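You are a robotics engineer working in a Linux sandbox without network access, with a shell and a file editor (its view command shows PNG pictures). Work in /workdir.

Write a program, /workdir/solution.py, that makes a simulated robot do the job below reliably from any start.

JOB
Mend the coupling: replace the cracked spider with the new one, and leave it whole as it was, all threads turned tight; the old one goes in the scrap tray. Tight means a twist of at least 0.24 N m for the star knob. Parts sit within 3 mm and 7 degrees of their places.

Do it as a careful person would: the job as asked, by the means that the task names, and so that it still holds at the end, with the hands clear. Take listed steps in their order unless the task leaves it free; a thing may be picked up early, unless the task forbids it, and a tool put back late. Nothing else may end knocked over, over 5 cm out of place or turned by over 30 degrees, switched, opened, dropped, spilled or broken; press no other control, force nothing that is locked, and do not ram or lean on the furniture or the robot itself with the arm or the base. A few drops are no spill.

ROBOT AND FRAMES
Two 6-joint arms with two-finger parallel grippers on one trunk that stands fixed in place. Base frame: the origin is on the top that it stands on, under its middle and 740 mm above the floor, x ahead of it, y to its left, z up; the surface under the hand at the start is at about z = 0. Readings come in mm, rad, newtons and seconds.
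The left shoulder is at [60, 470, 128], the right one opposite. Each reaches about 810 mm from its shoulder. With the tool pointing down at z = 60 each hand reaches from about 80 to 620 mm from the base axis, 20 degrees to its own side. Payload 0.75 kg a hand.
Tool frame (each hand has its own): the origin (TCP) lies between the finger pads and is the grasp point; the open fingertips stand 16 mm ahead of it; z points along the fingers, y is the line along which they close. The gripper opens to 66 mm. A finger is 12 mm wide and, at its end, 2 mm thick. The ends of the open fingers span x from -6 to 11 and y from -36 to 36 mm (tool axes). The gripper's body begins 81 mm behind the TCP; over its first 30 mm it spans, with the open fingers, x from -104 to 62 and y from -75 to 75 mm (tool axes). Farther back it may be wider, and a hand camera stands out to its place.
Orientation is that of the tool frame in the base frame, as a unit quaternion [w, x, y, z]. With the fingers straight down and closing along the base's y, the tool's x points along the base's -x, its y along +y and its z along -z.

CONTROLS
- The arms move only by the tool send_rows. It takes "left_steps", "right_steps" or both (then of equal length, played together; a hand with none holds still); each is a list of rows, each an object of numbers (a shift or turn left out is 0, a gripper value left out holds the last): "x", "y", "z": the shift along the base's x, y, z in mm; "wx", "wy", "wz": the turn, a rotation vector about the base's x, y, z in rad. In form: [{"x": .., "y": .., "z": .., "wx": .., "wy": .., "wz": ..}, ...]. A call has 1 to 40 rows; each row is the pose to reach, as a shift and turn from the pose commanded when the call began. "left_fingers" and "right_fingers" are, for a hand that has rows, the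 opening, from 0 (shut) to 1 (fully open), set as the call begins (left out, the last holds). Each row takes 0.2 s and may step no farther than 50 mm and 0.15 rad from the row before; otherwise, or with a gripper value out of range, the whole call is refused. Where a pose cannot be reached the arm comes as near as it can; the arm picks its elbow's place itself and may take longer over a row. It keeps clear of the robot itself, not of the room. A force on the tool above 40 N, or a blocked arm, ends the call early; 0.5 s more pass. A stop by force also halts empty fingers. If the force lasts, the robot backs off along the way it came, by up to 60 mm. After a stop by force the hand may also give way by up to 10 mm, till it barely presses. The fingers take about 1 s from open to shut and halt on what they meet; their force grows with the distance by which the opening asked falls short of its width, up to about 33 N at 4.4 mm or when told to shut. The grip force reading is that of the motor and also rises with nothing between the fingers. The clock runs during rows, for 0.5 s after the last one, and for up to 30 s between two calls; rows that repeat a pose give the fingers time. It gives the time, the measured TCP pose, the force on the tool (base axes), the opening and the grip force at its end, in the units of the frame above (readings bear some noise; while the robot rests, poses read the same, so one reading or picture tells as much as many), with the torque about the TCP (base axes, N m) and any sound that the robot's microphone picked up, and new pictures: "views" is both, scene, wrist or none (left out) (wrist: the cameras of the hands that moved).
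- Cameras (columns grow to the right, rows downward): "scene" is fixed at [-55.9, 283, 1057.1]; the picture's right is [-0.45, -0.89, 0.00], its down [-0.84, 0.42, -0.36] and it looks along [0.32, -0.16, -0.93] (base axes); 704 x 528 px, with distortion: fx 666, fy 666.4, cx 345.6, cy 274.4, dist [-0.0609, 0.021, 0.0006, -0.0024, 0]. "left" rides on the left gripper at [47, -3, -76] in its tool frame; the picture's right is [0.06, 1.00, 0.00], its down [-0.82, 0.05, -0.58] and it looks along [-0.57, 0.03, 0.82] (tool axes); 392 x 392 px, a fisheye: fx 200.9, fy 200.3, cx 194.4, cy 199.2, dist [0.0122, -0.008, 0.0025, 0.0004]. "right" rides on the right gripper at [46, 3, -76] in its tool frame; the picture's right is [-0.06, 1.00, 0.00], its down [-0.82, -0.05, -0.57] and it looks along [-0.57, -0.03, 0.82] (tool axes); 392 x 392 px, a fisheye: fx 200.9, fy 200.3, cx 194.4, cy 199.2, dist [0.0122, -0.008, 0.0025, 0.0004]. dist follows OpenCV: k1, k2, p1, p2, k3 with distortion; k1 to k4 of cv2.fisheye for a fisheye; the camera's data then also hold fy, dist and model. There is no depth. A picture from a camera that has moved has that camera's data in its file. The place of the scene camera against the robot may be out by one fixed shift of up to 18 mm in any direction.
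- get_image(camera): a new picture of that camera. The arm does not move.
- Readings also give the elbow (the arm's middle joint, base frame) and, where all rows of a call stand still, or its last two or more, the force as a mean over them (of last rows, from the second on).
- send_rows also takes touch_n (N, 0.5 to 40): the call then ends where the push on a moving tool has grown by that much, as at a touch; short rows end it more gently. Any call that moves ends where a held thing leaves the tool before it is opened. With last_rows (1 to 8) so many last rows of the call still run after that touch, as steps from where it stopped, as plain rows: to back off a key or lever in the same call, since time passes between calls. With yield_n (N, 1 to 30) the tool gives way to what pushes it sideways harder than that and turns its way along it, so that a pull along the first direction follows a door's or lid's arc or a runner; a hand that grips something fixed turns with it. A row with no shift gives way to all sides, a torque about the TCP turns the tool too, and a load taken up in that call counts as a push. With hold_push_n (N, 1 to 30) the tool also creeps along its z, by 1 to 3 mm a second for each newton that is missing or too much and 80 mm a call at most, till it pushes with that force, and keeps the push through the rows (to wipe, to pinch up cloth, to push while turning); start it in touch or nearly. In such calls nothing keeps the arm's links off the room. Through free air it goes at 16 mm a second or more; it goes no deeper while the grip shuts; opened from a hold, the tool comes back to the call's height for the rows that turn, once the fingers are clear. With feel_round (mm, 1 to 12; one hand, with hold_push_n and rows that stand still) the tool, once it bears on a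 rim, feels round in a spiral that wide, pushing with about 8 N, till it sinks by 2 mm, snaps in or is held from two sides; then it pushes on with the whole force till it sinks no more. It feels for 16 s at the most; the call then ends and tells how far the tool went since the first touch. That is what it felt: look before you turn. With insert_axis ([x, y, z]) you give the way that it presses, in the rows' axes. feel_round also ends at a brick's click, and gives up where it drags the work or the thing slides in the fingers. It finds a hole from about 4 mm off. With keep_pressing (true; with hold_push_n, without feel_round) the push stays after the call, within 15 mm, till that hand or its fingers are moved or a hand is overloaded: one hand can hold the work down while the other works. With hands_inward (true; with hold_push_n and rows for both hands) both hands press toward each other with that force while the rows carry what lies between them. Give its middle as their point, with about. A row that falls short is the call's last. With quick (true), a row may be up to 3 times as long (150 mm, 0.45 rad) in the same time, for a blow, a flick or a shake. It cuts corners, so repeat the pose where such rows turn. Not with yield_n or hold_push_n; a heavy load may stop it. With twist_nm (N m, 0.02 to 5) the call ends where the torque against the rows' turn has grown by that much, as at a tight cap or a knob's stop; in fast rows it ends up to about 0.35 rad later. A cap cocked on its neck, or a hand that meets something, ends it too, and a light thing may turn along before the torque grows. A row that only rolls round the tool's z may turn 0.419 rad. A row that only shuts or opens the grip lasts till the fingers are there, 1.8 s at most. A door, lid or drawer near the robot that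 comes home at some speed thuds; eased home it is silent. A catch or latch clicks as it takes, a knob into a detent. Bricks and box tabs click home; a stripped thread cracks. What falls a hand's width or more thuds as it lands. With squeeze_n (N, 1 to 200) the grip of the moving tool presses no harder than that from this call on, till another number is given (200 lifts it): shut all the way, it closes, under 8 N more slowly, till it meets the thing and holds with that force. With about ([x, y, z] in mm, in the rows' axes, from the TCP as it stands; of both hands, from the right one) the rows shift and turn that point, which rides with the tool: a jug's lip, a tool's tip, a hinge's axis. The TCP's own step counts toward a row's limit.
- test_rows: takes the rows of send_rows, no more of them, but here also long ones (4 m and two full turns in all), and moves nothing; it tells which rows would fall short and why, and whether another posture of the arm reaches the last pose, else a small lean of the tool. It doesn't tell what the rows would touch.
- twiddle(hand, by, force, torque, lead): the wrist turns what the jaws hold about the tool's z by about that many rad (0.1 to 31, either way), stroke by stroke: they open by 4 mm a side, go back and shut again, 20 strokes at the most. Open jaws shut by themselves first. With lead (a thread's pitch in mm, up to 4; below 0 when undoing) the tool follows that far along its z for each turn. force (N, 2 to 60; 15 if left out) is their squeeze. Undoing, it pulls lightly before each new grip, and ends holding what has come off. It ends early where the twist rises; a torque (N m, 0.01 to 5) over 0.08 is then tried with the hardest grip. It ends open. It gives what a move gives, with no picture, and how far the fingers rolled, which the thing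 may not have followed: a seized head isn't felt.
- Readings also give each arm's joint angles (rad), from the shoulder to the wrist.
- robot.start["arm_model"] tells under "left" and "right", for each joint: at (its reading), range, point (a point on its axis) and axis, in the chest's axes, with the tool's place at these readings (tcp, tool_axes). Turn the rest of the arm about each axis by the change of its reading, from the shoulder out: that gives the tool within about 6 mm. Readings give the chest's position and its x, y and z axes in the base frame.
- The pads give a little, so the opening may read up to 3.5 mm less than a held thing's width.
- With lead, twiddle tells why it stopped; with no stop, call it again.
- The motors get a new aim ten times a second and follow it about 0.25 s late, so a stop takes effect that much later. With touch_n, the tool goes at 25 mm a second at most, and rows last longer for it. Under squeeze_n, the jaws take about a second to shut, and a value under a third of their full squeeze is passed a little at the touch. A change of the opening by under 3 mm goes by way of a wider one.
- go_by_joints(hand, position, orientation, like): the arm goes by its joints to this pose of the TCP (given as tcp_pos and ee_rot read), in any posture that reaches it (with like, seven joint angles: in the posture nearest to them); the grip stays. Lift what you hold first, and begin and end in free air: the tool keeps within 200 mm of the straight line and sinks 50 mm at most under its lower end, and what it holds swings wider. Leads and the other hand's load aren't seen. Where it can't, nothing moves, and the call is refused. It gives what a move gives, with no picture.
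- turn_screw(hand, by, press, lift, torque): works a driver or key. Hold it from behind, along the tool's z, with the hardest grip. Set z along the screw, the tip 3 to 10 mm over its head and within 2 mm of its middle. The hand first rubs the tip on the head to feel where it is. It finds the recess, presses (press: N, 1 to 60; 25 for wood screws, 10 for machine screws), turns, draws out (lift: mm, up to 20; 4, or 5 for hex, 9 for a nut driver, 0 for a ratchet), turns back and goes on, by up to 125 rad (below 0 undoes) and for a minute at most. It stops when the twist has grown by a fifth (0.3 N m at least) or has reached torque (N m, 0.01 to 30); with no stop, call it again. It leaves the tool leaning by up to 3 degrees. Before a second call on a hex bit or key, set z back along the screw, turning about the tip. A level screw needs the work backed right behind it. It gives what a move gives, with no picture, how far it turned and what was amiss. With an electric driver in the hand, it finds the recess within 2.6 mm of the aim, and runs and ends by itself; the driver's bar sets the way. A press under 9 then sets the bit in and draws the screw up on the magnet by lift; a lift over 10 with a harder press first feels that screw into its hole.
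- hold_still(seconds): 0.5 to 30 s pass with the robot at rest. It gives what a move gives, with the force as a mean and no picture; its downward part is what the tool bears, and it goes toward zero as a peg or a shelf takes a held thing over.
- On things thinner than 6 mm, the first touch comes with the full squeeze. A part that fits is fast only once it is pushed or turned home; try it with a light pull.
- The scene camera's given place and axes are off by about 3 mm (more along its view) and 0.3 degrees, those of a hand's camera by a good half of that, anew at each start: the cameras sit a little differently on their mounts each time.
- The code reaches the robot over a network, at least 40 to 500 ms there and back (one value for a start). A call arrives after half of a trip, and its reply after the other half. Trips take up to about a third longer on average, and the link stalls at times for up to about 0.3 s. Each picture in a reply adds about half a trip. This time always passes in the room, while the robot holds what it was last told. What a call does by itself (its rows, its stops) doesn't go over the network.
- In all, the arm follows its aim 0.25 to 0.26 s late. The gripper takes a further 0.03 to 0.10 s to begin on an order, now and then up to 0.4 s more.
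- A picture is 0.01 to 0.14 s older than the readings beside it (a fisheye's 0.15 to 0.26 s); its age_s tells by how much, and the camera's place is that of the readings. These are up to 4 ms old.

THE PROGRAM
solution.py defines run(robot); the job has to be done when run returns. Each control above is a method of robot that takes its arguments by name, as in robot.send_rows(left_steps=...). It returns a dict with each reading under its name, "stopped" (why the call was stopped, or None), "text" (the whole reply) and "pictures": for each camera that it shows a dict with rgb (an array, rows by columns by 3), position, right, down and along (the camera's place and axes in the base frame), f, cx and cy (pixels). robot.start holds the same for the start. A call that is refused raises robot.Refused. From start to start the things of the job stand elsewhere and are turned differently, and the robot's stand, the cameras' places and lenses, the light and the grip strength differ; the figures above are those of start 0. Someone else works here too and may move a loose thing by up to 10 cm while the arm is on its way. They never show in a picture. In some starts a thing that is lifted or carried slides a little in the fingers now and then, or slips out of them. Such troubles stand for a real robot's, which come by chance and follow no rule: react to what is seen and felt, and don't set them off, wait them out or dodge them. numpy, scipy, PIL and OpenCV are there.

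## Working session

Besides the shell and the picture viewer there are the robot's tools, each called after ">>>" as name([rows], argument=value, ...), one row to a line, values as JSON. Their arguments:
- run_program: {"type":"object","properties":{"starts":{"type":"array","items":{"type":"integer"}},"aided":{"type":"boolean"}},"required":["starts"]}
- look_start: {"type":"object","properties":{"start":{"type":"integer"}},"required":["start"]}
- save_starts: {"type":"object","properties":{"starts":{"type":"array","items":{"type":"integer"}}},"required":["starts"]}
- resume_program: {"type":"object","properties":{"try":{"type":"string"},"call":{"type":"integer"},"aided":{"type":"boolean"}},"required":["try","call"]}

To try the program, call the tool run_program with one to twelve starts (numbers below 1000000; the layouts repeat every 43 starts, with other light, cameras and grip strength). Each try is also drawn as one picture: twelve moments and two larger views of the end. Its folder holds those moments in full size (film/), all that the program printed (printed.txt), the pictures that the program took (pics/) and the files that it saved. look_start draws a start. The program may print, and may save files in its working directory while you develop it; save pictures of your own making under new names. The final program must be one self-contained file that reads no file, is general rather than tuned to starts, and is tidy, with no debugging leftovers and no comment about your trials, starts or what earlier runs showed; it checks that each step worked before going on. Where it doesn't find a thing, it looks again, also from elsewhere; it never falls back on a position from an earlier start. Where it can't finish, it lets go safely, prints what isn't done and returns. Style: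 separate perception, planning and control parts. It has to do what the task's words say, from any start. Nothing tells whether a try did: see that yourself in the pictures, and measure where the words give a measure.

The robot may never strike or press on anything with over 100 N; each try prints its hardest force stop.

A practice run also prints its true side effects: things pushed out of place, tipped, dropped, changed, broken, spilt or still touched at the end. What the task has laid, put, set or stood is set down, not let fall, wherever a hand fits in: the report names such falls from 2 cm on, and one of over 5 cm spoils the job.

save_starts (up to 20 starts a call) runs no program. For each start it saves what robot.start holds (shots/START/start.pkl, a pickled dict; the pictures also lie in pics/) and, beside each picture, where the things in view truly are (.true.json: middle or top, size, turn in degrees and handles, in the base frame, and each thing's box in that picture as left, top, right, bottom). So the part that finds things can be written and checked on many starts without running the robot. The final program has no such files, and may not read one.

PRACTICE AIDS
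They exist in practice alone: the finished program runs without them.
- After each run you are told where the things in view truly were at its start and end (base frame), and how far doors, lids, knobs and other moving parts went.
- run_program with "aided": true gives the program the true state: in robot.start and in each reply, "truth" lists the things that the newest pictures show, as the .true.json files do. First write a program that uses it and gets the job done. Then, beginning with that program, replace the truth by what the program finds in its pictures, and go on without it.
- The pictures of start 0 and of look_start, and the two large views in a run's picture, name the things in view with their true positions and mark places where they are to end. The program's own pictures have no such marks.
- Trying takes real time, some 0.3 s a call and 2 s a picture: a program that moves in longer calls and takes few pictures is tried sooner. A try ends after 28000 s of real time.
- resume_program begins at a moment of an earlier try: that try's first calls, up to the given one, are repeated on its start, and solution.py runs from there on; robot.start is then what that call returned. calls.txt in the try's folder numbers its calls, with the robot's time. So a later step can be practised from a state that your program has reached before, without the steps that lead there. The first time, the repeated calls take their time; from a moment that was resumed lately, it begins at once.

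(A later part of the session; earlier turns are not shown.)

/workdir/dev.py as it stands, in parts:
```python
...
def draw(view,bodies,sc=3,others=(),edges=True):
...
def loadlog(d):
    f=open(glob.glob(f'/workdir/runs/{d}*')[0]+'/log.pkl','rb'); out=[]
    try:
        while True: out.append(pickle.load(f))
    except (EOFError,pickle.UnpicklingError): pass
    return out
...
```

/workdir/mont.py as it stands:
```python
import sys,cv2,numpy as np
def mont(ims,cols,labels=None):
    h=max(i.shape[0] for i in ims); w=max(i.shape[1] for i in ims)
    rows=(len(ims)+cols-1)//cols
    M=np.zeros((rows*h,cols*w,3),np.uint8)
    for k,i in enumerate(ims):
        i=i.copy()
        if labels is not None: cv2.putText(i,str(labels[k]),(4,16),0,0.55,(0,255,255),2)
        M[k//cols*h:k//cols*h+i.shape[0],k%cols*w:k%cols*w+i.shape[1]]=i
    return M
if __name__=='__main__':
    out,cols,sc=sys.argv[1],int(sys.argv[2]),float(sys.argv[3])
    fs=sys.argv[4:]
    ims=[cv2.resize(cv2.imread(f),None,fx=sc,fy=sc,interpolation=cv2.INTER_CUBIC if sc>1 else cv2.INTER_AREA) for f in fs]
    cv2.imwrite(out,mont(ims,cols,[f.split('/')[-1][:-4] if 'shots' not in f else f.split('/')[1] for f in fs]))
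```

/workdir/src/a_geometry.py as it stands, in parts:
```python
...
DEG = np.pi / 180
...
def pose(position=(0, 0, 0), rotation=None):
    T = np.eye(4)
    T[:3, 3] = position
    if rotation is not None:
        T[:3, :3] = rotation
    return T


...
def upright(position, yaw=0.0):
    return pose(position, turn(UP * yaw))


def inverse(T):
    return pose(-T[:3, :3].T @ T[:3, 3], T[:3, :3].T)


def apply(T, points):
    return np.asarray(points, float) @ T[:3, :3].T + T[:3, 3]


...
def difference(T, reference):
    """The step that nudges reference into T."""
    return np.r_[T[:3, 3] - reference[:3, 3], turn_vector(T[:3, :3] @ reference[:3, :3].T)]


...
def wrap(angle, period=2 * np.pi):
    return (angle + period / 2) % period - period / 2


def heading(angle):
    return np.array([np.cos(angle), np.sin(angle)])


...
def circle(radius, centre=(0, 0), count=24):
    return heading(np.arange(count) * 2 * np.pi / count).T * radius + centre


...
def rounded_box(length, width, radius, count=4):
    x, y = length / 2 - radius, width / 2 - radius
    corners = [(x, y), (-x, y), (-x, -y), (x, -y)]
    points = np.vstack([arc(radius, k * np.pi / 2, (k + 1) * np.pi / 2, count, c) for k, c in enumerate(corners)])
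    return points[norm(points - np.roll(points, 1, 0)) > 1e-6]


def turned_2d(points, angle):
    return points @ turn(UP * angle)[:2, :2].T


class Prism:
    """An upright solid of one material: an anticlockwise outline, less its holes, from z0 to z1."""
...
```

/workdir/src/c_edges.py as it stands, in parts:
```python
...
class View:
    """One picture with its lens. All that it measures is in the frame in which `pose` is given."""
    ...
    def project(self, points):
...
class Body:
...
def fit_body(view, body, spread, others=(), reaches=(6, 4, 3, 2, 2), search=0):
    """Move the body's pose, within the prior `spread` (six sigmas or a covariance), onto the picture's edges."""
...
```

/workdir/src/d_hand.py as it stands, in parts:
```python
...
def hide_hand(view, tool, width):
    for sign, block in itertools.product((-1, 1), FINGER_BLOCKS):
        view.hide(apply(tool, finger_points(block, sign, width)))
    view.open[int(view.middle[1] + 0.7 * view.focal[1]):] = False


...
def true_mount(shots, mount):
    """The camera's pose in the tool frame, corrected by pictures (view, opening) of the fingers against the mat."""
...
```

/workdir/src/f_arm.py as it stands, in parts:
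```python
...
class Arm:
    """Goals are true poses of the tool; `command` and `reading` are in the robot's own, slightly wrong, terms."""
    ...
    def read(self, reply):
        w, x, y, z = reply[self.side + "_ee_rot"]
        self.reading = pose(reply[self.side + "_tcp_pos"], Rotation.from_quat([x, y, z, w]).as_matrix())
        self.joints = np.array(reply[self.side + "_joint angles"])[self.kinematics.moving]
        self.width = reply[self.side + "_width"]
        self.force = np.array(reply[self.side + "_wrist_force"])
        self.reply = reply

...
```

View /workdir/v/m1.png

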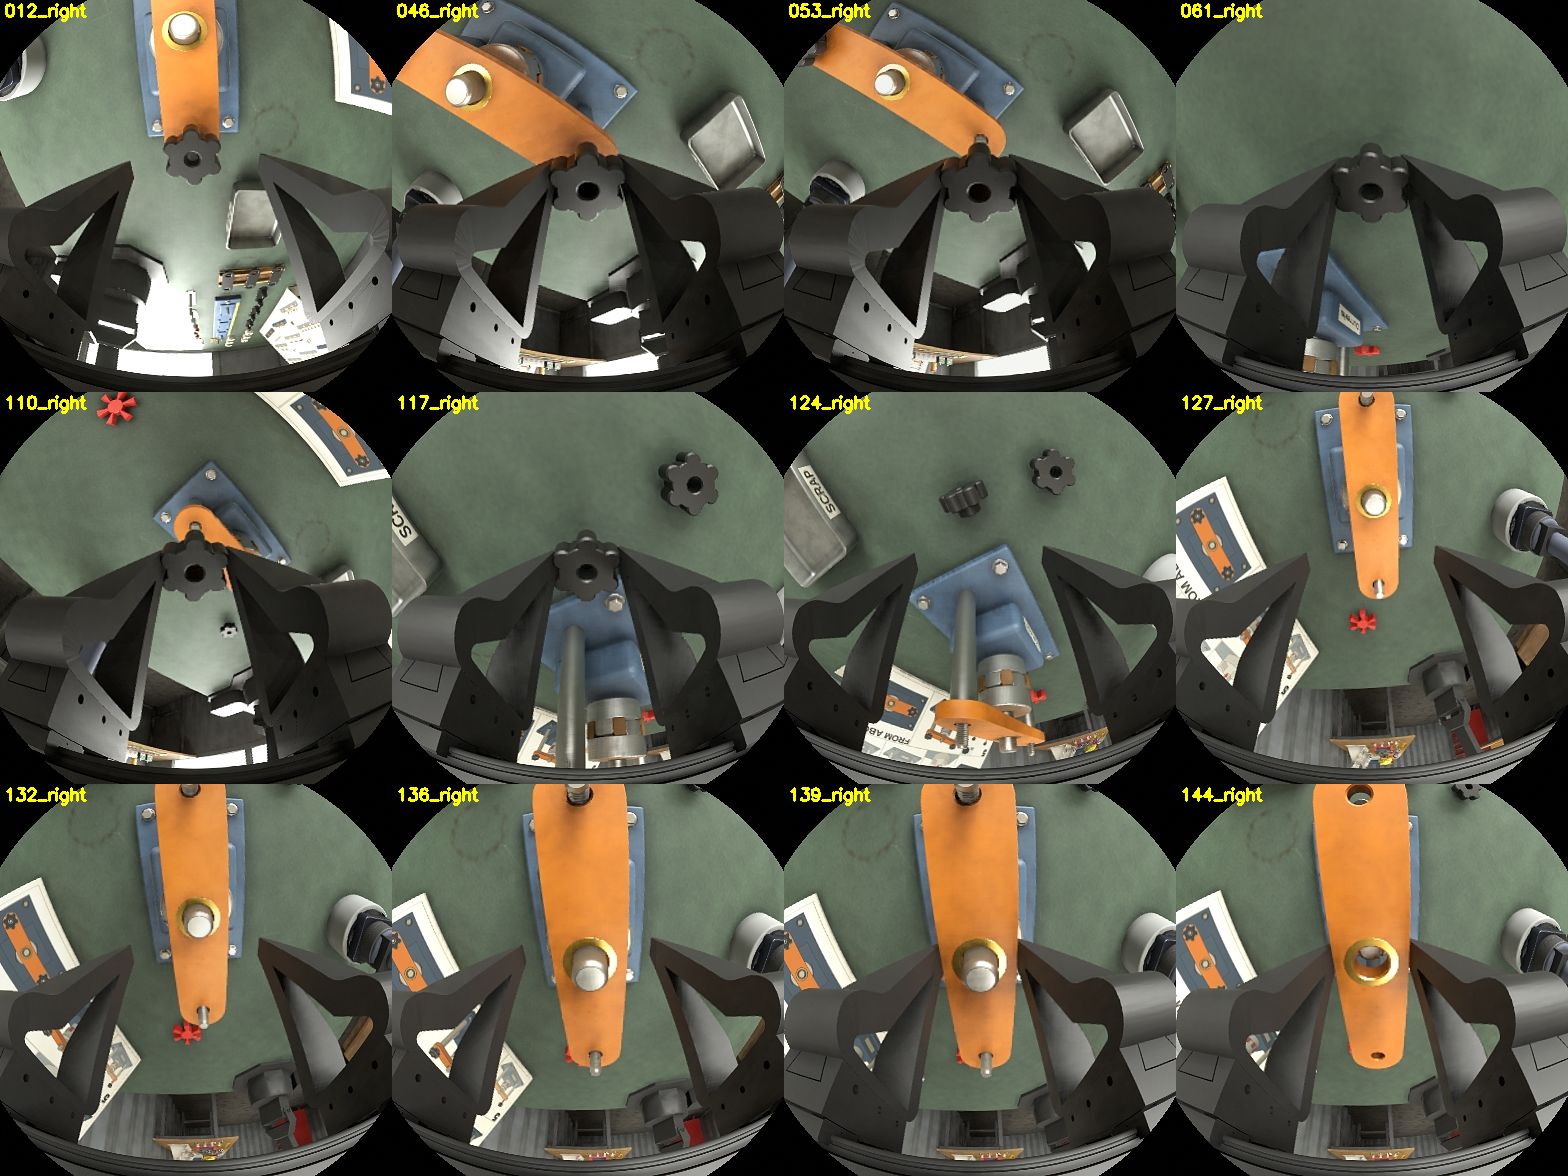

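View /workdir/v/m2.png

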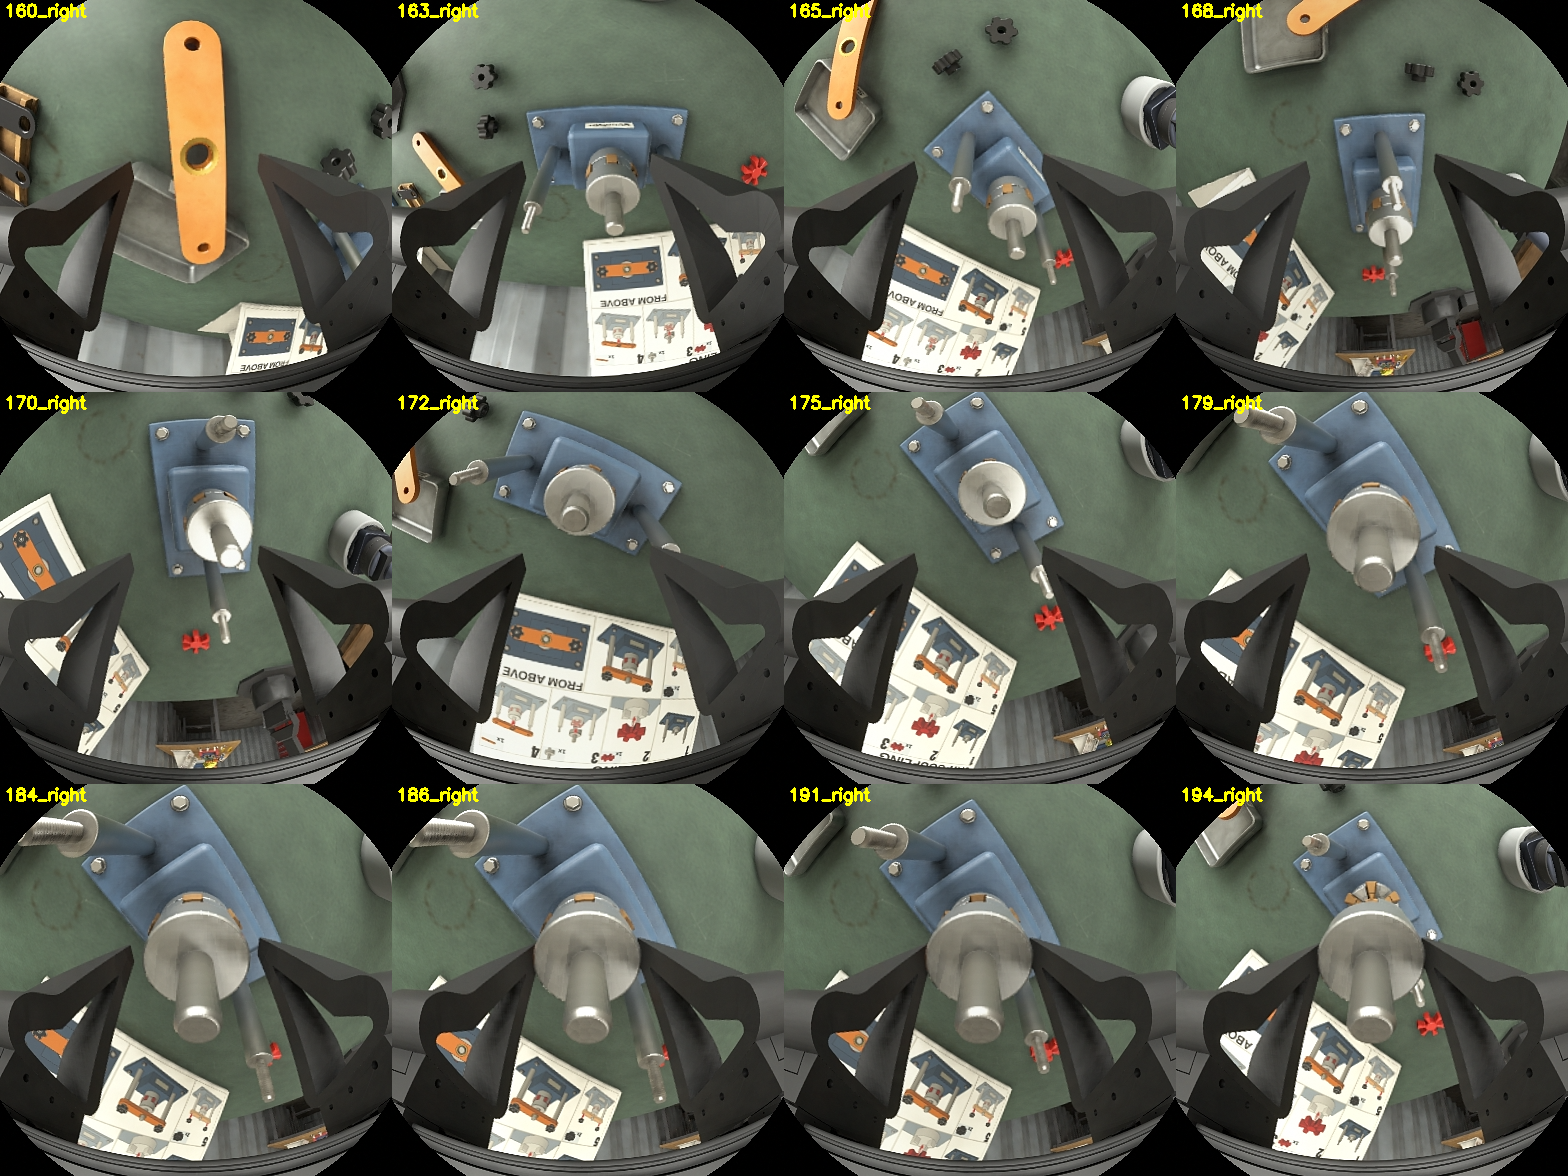

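View /workdir/v/m3.png

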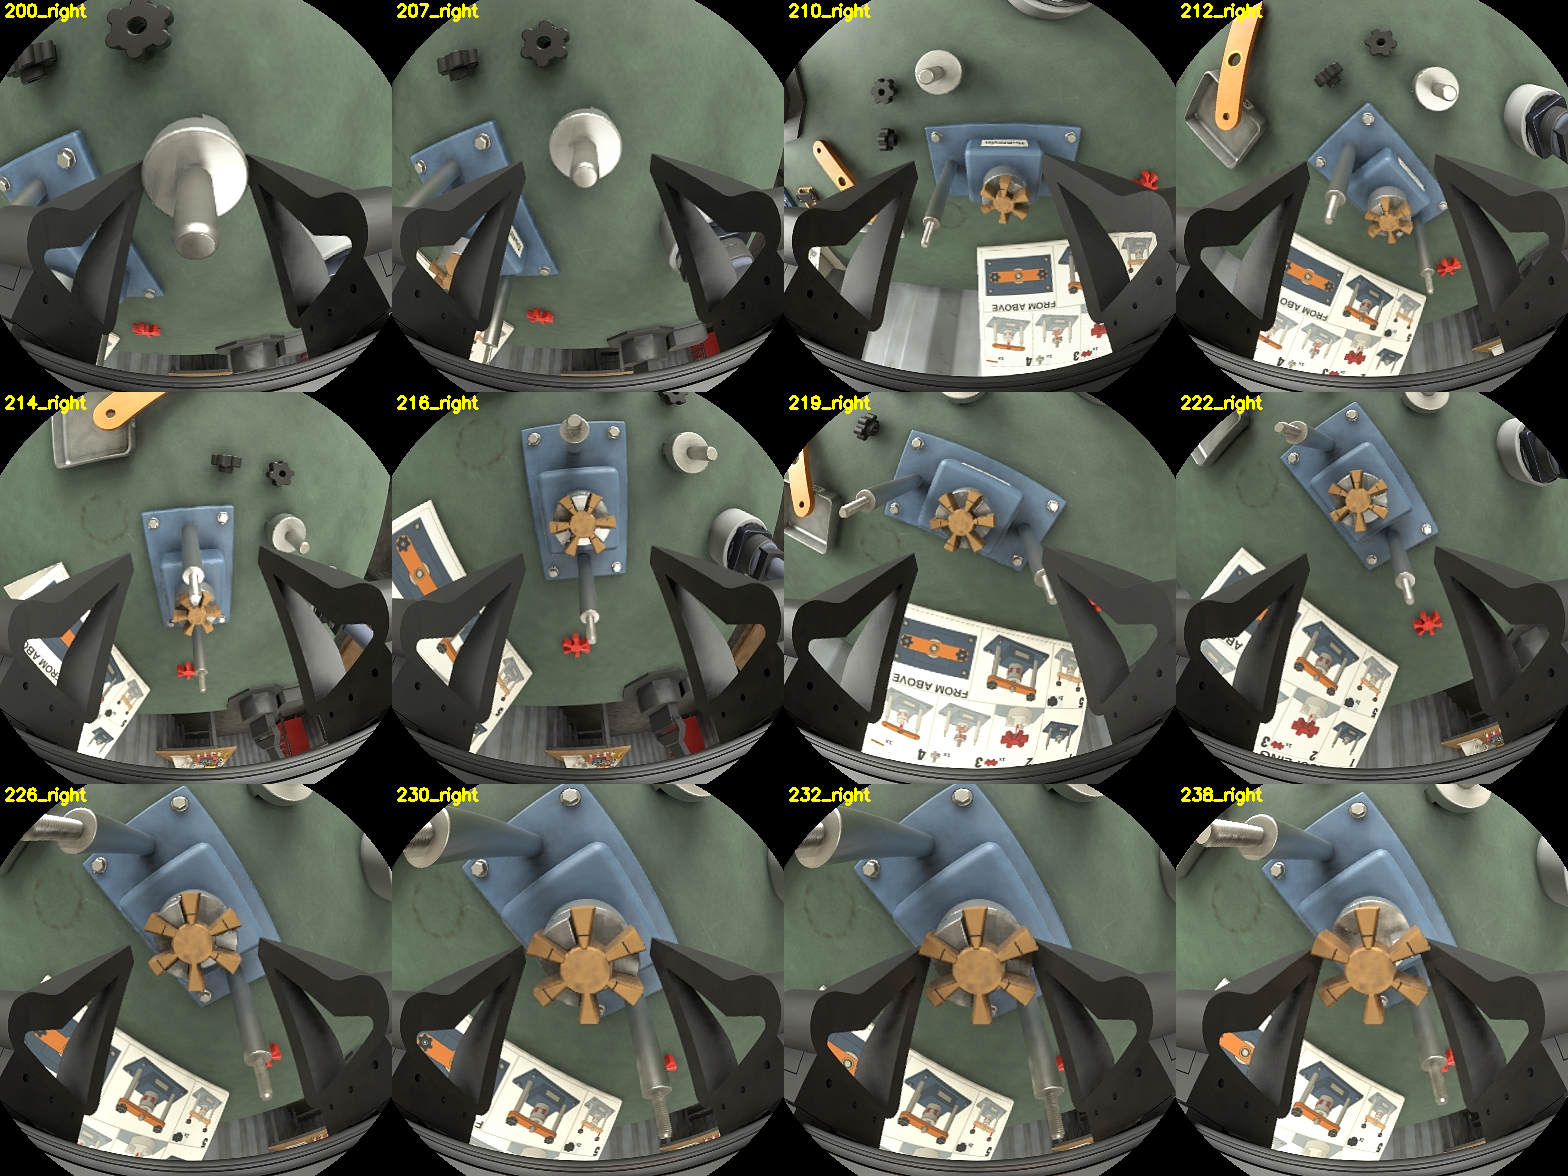

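View /workdir/v/m4.png

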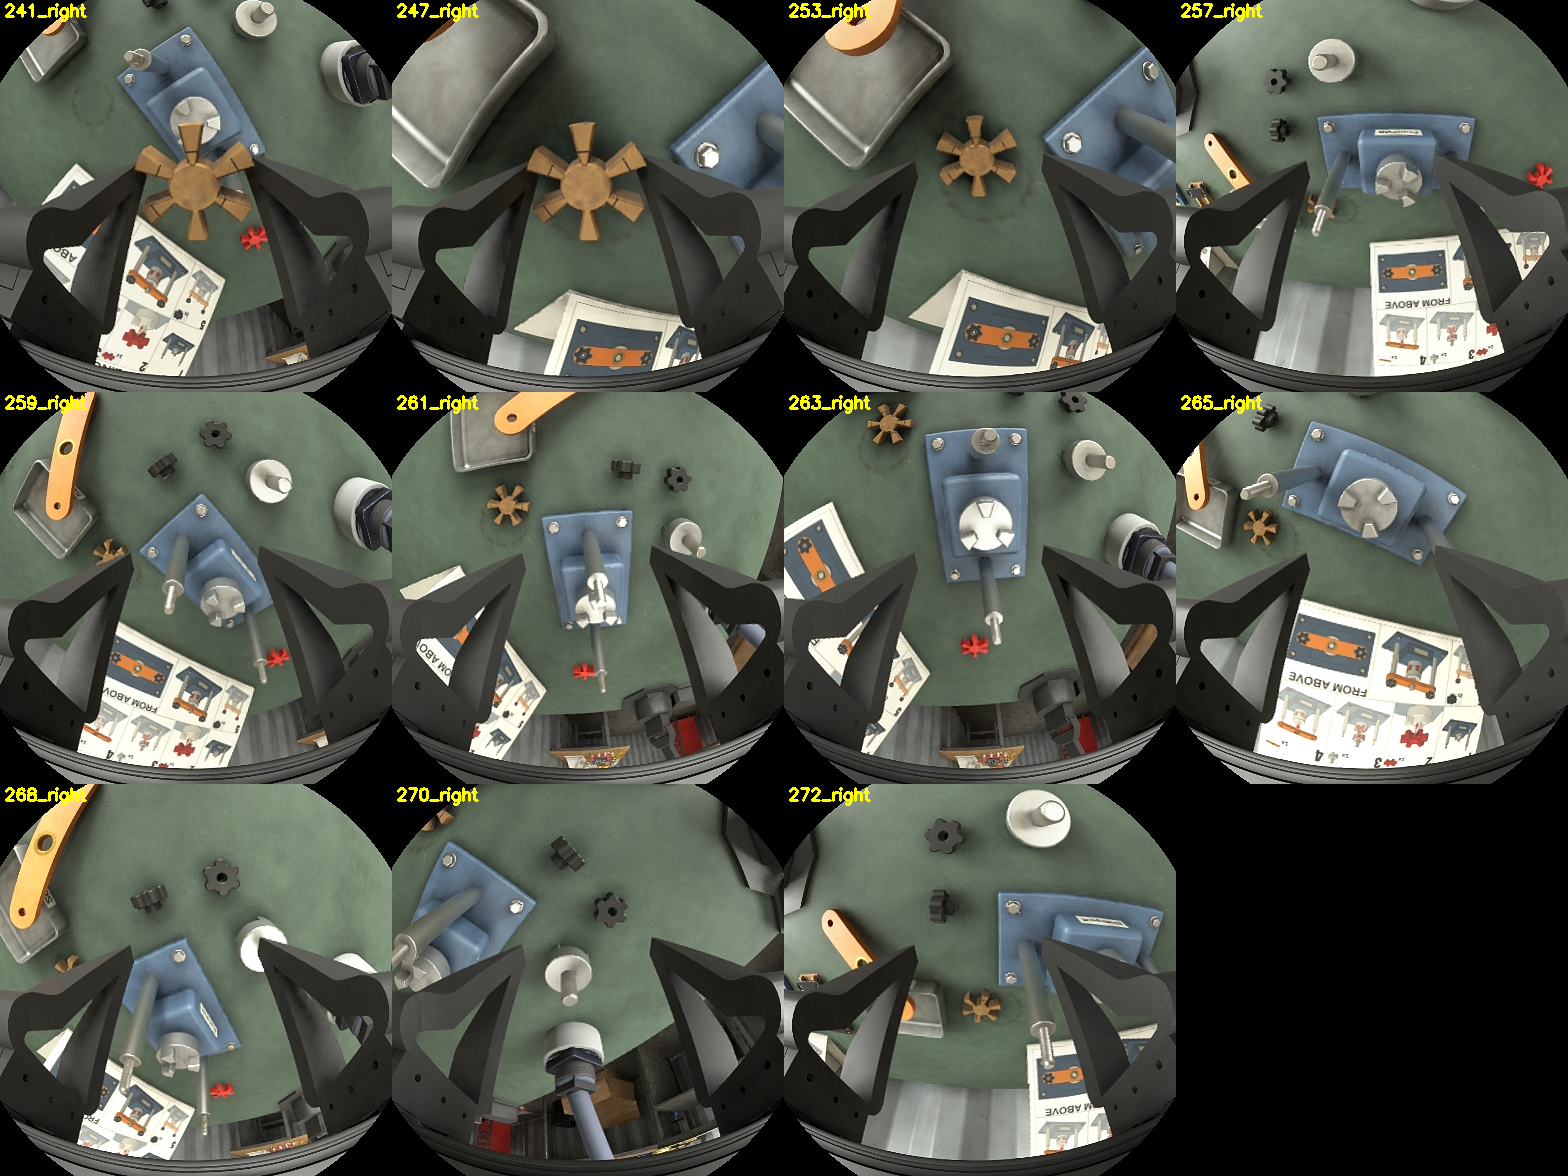

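```bash
cd /workdir && cat > crop.py <<'EOF'
import sys,cv2,numpy as np
from mont import mont
# usage: crop.py out cols scale size dir name:cx:cy ...
out,cols,sc,size,d=sys.argv[1],int(sys.argv[2]),float(sys.argv[3]),int(sys.argv[4]),sys.argv[5]
ims=[];labs=[]
for a in sys.argv[6:]:
    n,cx,cy=a.split(':'); im=cv2.imread(f'{d}/{n}.png'); im=cv2.copyMakeBorder(im,size,size,size,size,cv2.BORDER_CONSTANT)
    x,y=int(cx)+size-size//2,int(cy)+size-size//2
    ims.append(cv2.resize(im[y:y+size,x:x+size],None,fx=sc,fy=sc,interpolation=cv2.INTER_CUBIC)); labs.append(n)
cv2.imwrite(out,mont(ims,cols,labs))
EOF
python3 crop.py v/c1.png 4 3 130 runs/009_start21/pics 230_right:195:180 263_right:200:135 257_right:220:175 268_right:180:260 144_right:195:175 144_right:185:40 186_right:60:60 117_right:215:330 124_right:200:310 124_right:180:110 053_right:195:180 200_right:195:180
```

```text
(no output)
```

View /workdir/v/c1.png

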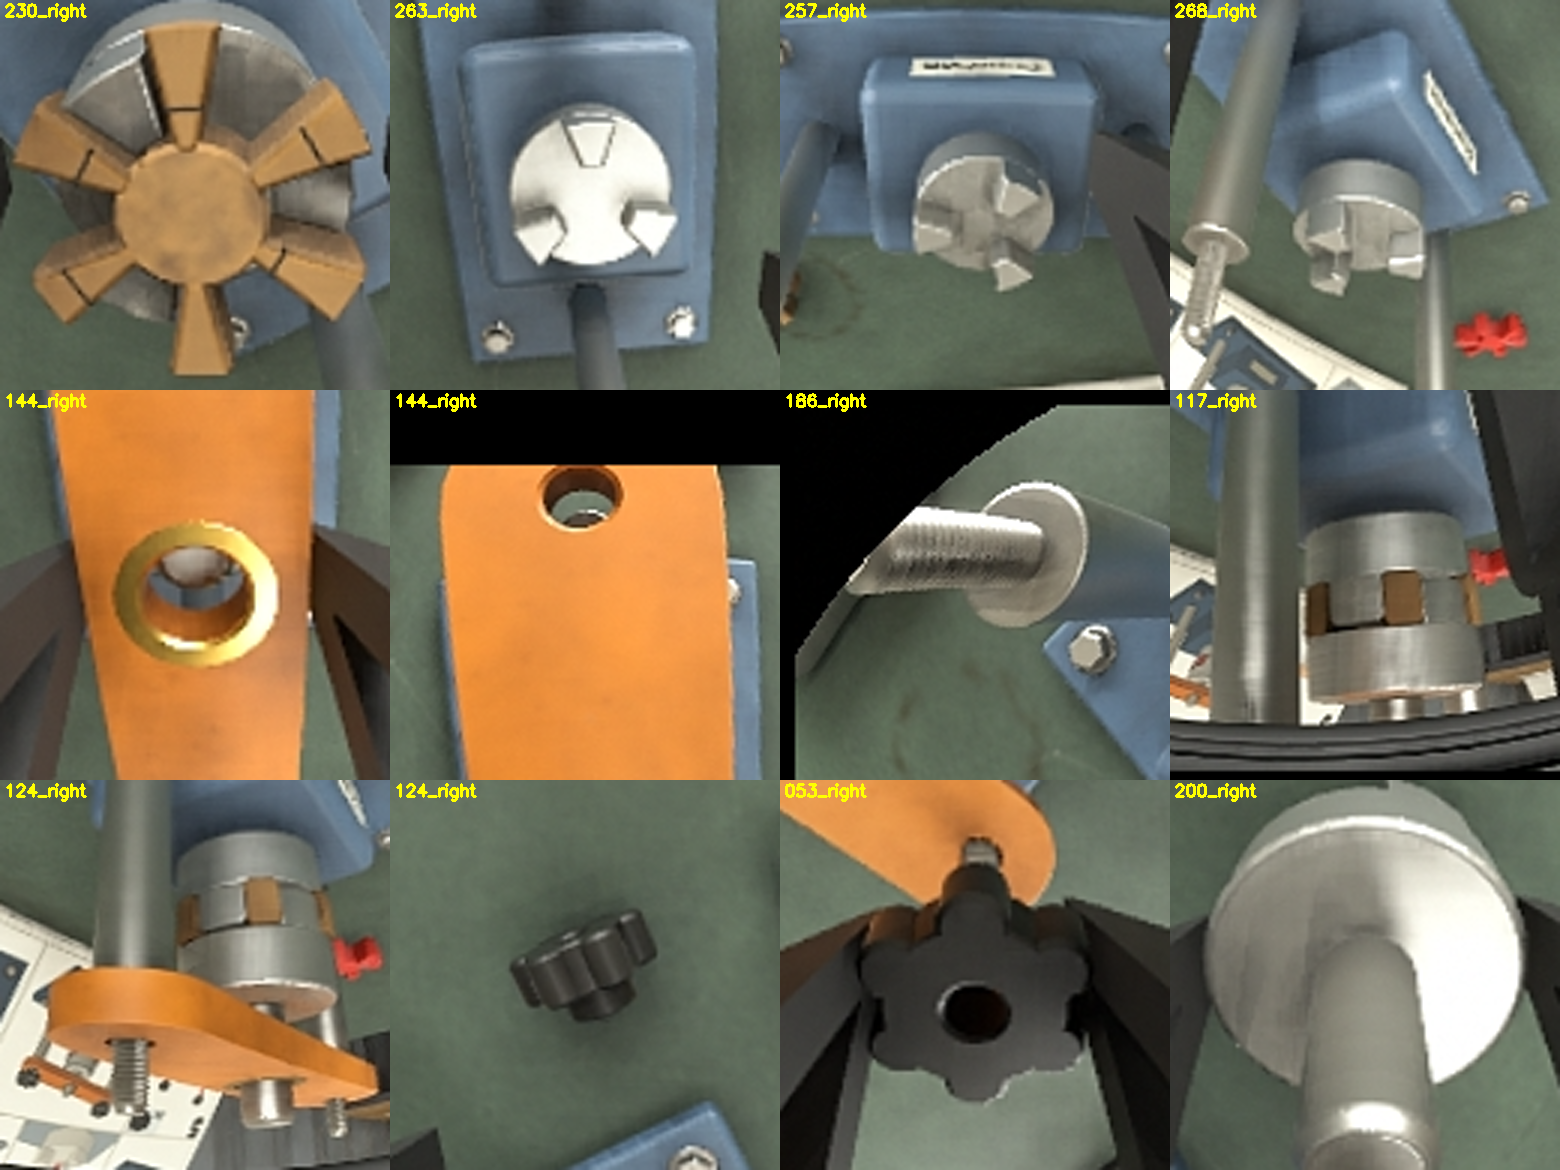

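```bash
cd /workdir
python3 - <<'EOF'
exec(open('dev.py').read())
L=loadlog('009')
seen={}
for r in [L[0]]+[x[2] for x in L[1:]]:
    for t in r.get('truth',[]) or []:
        if t['name'] not in seen: seen[t['name']]=t; print(t)
print(L[0].keys())
print([ (i,list(x[2]['pictures'])) for i,x in enumerate(L[1:],1) if x[2].get('pictures')])
print(L[0]['text'][:1500])
EOF
```

```text
{'name': 'new spider', 'centre': [275.0, 211.0, 8.0], 'size': [53.0, 56.0, 16.0], 'yaw': -63.0, 'tilt': 0, 'foot_top_z': [0.0, 16.0]}
{'name': 'upper hub', 'centre': [245.0, -50.0, 114.0], 'size': [52.0, 52.0, 74.0], 'yaw': -90.0, 'tilt': 0, 'foot_top_z': [77.0, 151.0]}
{'name': 'bearing bridge', 'centre': [245.0, -50.0, 131.0], 'size': [186.0, 36.0, 12.0], 'yaw': -90.0, 'tilt': 0, 'foot_top_z': [125.0, 137.0]}
{'name': 'star knob', 'centre': [245.0, 25.0, 148.0], 'size': [36.0, 32.0, 21.0], 'yaw': -90.0, 'tilt': 0, 'foot_top_z': [137.0, 158.0]}
{'name': 'cracked spider', 'centre': [245.0, -50.0, 83.0], 'size': [53.0, 56.0, 16.0], 'yaw': -90.0, 'tilt': 0, 'foot_top_z': [75.0, 91.0]}
{'name': 'scrap tray', 'top': [345.0, -300.0, 4.0], 'size': [124.0, 94.0], 'yaw': -94.0}
{'name': 'leaflet', 'centre': [518.0, 121.0, 133.0], 'size': [420.0, 193.0, 265.0], 'yaw': -82.0, 'tilt': 0, 'foot_top_z': [0.0, 265.0]}
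{'name': 'inner plate', 'centre': [305.0, -500.0, 16.0], 'size': [91.0, 28.0, 4.0], 'yaw': -89.0, 'tilt': 0, 'foot_top_z': [14.0, 18.0]}
{'name': 'plate rest', 'centre': [365.0, -500.0, 7.0], 'size': [60.0, 160.0, 14.0], 'yaw': -90.0, 'tilt': 0, 'foot_top_z': [0.0, 14.0]}
{'name': 'pin link', 'centre': [210.0, -605.0, 23.0], 'size': [91.0, 28.0, 45.0], 'yaw': -93.0, 'tilt': 0, 'foot_top_z': [0.0, 45.0]}
{'name': 'bush link', 'centre': [415.0, -620.0, 14.0], 'size': [91.0, 28.0, 27.0], 'yaw': -88.0, 'tilt': 0, 'foot_top_z': [0.0, 27.0]}
dict_keys(['stopped', 'text', 'clock', 'left_tcp_pos', 'left_ee_rot', 'left_wrist_force', 'left_torque', 'left_width', 'left_gripper_force', 'left_joint angles', 'left_elbow', 'right_tcp_pos', 'right_ee_rot', 'right_wrist_force', 'right_torque', 'right_width', 'right_gripper_force', 'right_joint angles', 'right_elbow', 'chest position', 'chest axes', 'truth', 'pictures', 'arm_model'])
[(3, ['right']), (4, ['right']), (6, ['right']), (10, ['right']), (13, ['right']), (18, ['right']), (25, ['right']), (34, ['right']), (39, ['right']), (40, ['scene']), (46, ['right']), (52, ['right']), (84, ['right']), (85, ['scene']), (91, ['right']), (97, ['right']), (100, ['right']), (104, ['right']), (108, ['right']), (110, ['right']), (115, ['right']), (116, ['scene']), (118, ['right']), (124, ['right']), (130, ['right']), (133, ['right']), (135, ['right']), (137, ['right']), (139, ['right']), (141, ['right']), (142, ['scene']), (144, ['right']), (148, ['right']), (152, ['right']), (154, ['right']), (159, ['right']), (160, ['scene']), (162, ['right']), (168, ['right']), (174, ['right']), (177, ['right']), (179, ['right']), (181, ['right']), (183, ['right']), (185, ['right']), (186, ['scene']), (188, ['right']), (192, ['right']), (196, ['right']), (198, ['right']),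 (203, ['right']), (204, ['scene']), (206, ['right']), (212, ['right']), (218, ['right']), (221, ['right']), (223, ['right']), (225, ['right']), (227, ['right']), (229, ['right']), (230, ['scene']), (232, ['right']), (234, ['right']), (236, ['right']), (238, ['scene'])]
clock: 0.0
left_tcp_pos: [276.4, 82.5, 306.9]
left_ee_rot: [-0.004, 0.003, 1.0, 0.007]
left_wrist_force: [0.1, 0.1, -0.5]
left_torque: [-0.04, 0.03, 0.06]
left_width: 65.9
left_gripper_force: 0.0
left_joint angles: [1.061, 0.417, 0.0, 0.712, 0.002, 2.03, 1.056]
left_elbow: [145.0, 316.3, 377.6]
right_tcp_pos: [288.3, -204.3, 308.5]
right_ee_rot: [-0.003, -0.003, 1.0, -0.005]
right_wrist_force: [-0.5, -0.3, 0.7]
right_torque: [0.03, -0.03, -0.02]
right_width: 66.1
right_gripper_force: 0.0
right_joint angles: [0.862, 0.014, 0.0, 1.283, 0.0, 1.857, 0.855]
right_elbow: [102.0, -422.4, 425.1]
chest position: [0.0, 0.0, 128.1]
chest axes: [[1.0, 0.0004, 0.0], [-0.0004, 1.0, 0.0], [0.0, 0.0, 1.0]]
```

```bash
cd /workdir && cat > ba.py <<'EOF'
exec(open('dev.py').read())
class Fake:
    def __init__(s,start): s.start=start
def views_of(run,side,mountcall=None):
    """all wrist views of a logged run, posed by the reading and the corrected mount"""
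    L=loadlog(run); a=Arm(Fake(L[0]),side); out={}
    first=True
    for i,(n,k,r) in enumerate(L[1:],1):
        if side not in (r.get('pictures') or {}) or n!='send_rows': continue
        a.read(r); v=View(r['pictures'][side])
        a.reading=pose(a.reading[:3,3],v.pose[:3,:3]@a.stated_mount[:3,:3].T)
        if first: a.mount,q=true_mount([(View(r['pictures'][side]),a.width)],a.stated_mount); first=False
        v.pose=a.reading@a.mount; hide_hand(v,a.reading,a.width); v.joints=a.joints; v.reading=a.reading; v.mount=a.mount; v.width=a.width; v.truth=r.get('truth')
        out[i]=v
    return L,out
def rectify(v,T,z,half,sc=6,c=(0,0),grid=5):
    g=np.arange(-half,half,1/sc); X,Y=np.meshgrid(g+c[0],-g+c[1])
    px=v.project(apply(T,np.c_[X.ravel(),Y.ravel(),np.full(X.size,z)])).reshape(X.shape+(2,)).astype(np.float32)
    im=cv2.remap(v.rgb,px,None,cv2.INTER_CUBIC).clip(0,255).astype(np.uint8)[...,::-1].copy()
    if grid:
        for x in np.arange(-200,201,grid):
            for y in np.arange(-200,201,grid):
                u,w=int(round((x-c[0]+half)*sc)),int(round((-(y-c[1])+half)*sc))
                if 0<=u<len(g) and 0<=w<len(g): im[max(w-1,0):w+1,max(u-1,0):u+1]=(255,0,255) if x!=c[0] and y!=c[1] else (255,255,0)
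    return im
EOF
cat > src/b_parts.py <<'EOF'


# ======================================================================================
# The parts. Each has its origin on its axis, at its foot; x runs along the bridge.
# ======================================================================================

MAT, BLUE, ORANGE, STEEL, BLACK, RED, BROWN, BRASS = range(8)
COLOURS = [(105, 128, 98), (85, 110, 140), (235, 140, 50), (150, 148, 140), (50, 48, 48), (215, 50, 45), (170, 120, 65), (130, 105, 35)]


def star_outline(lobe_at, lobe_radius, core):
    angles = np.arange(72) * 5 * DEG
    off = wrap(angles, 60 * DEG)
    chord = lobe_radius ** 2 - (lobe_at * np.sin(off)) ** 2
    radii = np.maximum(core, np.where(chord > 0, lobe_at * np.cos(off) + np.sqrt(np.abs(chord)), 0))
    return heading(angles).T * radii[:, None]


def spider_outline(core=12.0, root=2.3, tip=4.5):
    leg = np.array([(core * np.cos(25 * DEG), -core * np.sin(25 * DEG)), (core - 0.2, -root), (28, -tip), (28, tip), (core - 0.2, root),
                    (core * np.cos(25 * DEG), core * np.sin(25 * DEG))])
    return np.vstack([turned_2d(leg, (30 + 60 * k) * DEG) for k in range(6)])


def jaws(first, z0, z1):
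    jaw = np.array([(13.0, -3.2), (25.2, -6.8), (25.2, 6.8), (13.0, 3.2)])
    return [Prism(STEEL, turned_2d(jaw, first + 120 * k * DEG), z0, z1) for k in range(3)]


def both_ends(make):
    return [make(np.array([x, 0.0])) for x in (-POST_X, POST_X)]


POST_X, STUD_TOP = 75.0, 149.0
FIXTURE = ([Prism(BLUE, rounded_box(210, 120, 2), 0, 10), Prism(BLUE, rounded_box(84, 72, 6), 10, 55), Prism(STEEL, circle(26, count=36), 55, 75)]
           + both_ends(lambda at: Prism(STEEL, circle(9, at), 10, 125))
           + both_ends(lambda at: Prism(STEEL, circle(4, at, 16), 125, STUD_TOP))
           + [Prism(STEEL, circle(6.5, (x, y), 12), 10, 15) for x in (-91, 91) for y in (-46, 46)])
LOWER_JAWS = jaws(0, 75, 90)
HUB = [Prism(STEEL, circle(26, count=36), 15, 35), Prism(STEEL, circle(7), 35, 74)] + jaws(60 * DEG, 0, 15)
BRIDGE = [Prism(ORANGE, rounded_box(186, 36, 18, 9), 0, 12, [circle(8), circle(4.8, (-POST_X, 0), 16), circle(4.8, (POST_X, 0), 16)]),
          Prism(BRASS, circle(11.5), 11.9, 12.1, [circle(8)])]
KNOB = [Prism(BLACK, star_outline(14.0, 4.0, 13.5), 9, 21), Prism(BLACK, circle(7), 0, 9)]
OLD_SPIDER, NEW_SPIDER = [Prism(BROWN, spider_outline(), 0, 16)], [Prism(RED, spider_outline(), 0, 16)]
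EOF
cat > t1.py <<'EOF'
exec(open('ba.py').read())
L,V=views_of('009','right')
F=upright([245,-50,0],-90*DEG)
def moved(solids,dx,z):
    return [Prism(s.material,s.outline+[dx,0],s.z0+z,s.z1+z,[s.start[len(s.outline):][::-1]+[dx,0]] if False else (),s.trust) for s in solids]
def state(i):
    S=FIXTURE+LOWER_JAWS
    if i<197: S=S+moved(OLD_SPIDER,0,75)
    if i<153: S=S+moved(HUB,0,77)
    if i<112: S=S+moved(BRIDGE,0,125)
    if i<12: S=S+moved(KNOB,75,137)+moved(KNOB,-75,137)
    return S
use=[4,6,10,97,100,104,108,133,135,137,139,141,144,148,152,177,179,181,183,185,188,192,196,221,223,225,227,229,232,234,236]
ims=[]
for i in use:
    v=V[i]; b=Body(state(i),F)
    f=fit_body(v,b,[15,15,15,.06,.06,.06],search=15,reaches=(6,5,4,3,2,2))
    v.pose=F@inverse(f.pose)@v.pose; d=difference(v.pose@inverse(v.mount),v.reading)
    print(i,f.count,round(f.support,2),d[:3],d[3:]/DEG)
    ims.append(draw(v,[b],2))
pickle.dump({i:V[i].pose for i in use},open('poses009.pkl','wb'))
cv2.imwrite('v/m1.png',mont([ims[use.index(i)] for i in (104,148,192,227)],2))
EOF
python3 t1.py
```

```text
4 333 0.83 [-1.3  -1.35  1.84] [0.04 0.73 1.29]
6 399 0.82 [-0.22 -0.57  0.14] [0.19 0.85 1.33]
10 274 0.69 [-0.05 -0.54  1.01] [-0.71  0.23  1.27]
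97 311 0.76 [-1.27 -2.83 -0.73] [0.48 0.06 1.25]
100 305 0.69 [-0.66  0.7   0.24] [-0.39  0.26  1.57]
104 314 0.64 [-0.34 -0.1  -0.26] [-0.3   0.22  1.42]
108 355 0.65 [ 0.29 -0.23 -0.45] [-0.28  1.15  1.38]
133 221 0.65 [-0.52 -1.57  1.65] [0.07 0.13 1.73]
135 298 0.8 [-2.14 -1.85  1.34] [0.33 0.17 1.03]
137 279 0.77 [ 0.23 -4.21  4.57] [0.51 0.67 1.42]
139 314 0.61 [-0.1  -1.49  4.43] [0.26 0.56 1.47]
141 351 0.69 [-0.78 -0.46  3.09] [0.09 0.13 1.32]
144 325 0.65 [-0.31 -1.08  4.04] [0.25 0.38 1.37]
148 355 0.61 [-0.01 -1.11  2.92] [0.21 0.51 1.32]
152 361 0.57 [ 0.18 -1.27  2.29] [0.29 0.57 1.33]
177 224 0.63 [-2.74 -1.14  1.12] [-0.21  0.05  2.09]
179 247 0.61 [-2.41 -2.4   0.31] [0.64 0.25 1.07]
181 268 0.65 [-0.58 -3.75  4.84] [0.45 0.53 1.42]
183 348 0.59 [ 0.23 -2.27  4.22] [0.53 0.78 1.48]
185 298 0.53 [-1.31  0.4   2.61] [-0.12  0.07  1.34]
188 348 0.6 [-0.32 -0.45  3.95] [0.18 0.47 1.44]
192 369 0.47 [-0.14 -1.8   2.39] [0.39 0.55 1.27]
196 341 0.43 [-0.04 -1.3   1.92] [0.21 0.47 1.18]
221 205 0.69 [ 0.48 -0.94  2.88] [-0.04  1.19  1.76]
223 262 0.75 [-2.48 -2.15  0.74] [0.4  0.14 1.05]
225 248 0.75 [-0.25 -4.41  4.64] [0.62 0.59 1.42]
227 300 0.63 [-0.24 -0.62  4.18] [0.13 0.59 1.45]
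229 298 0.66 [-0.3  -0.57  3.38] [0.12 0.31 1.31]
232 196 0.66 [-3.7  -3.55 -0.07] [0.68 0.21 0.92]
234 160 0.79 [-0.96 -1.53  4.09] [-0.55  0.81  1.21]
236 171 0.73 [-5.65 -1.69  1.83] [-0.07 -0.9   0.97]
```

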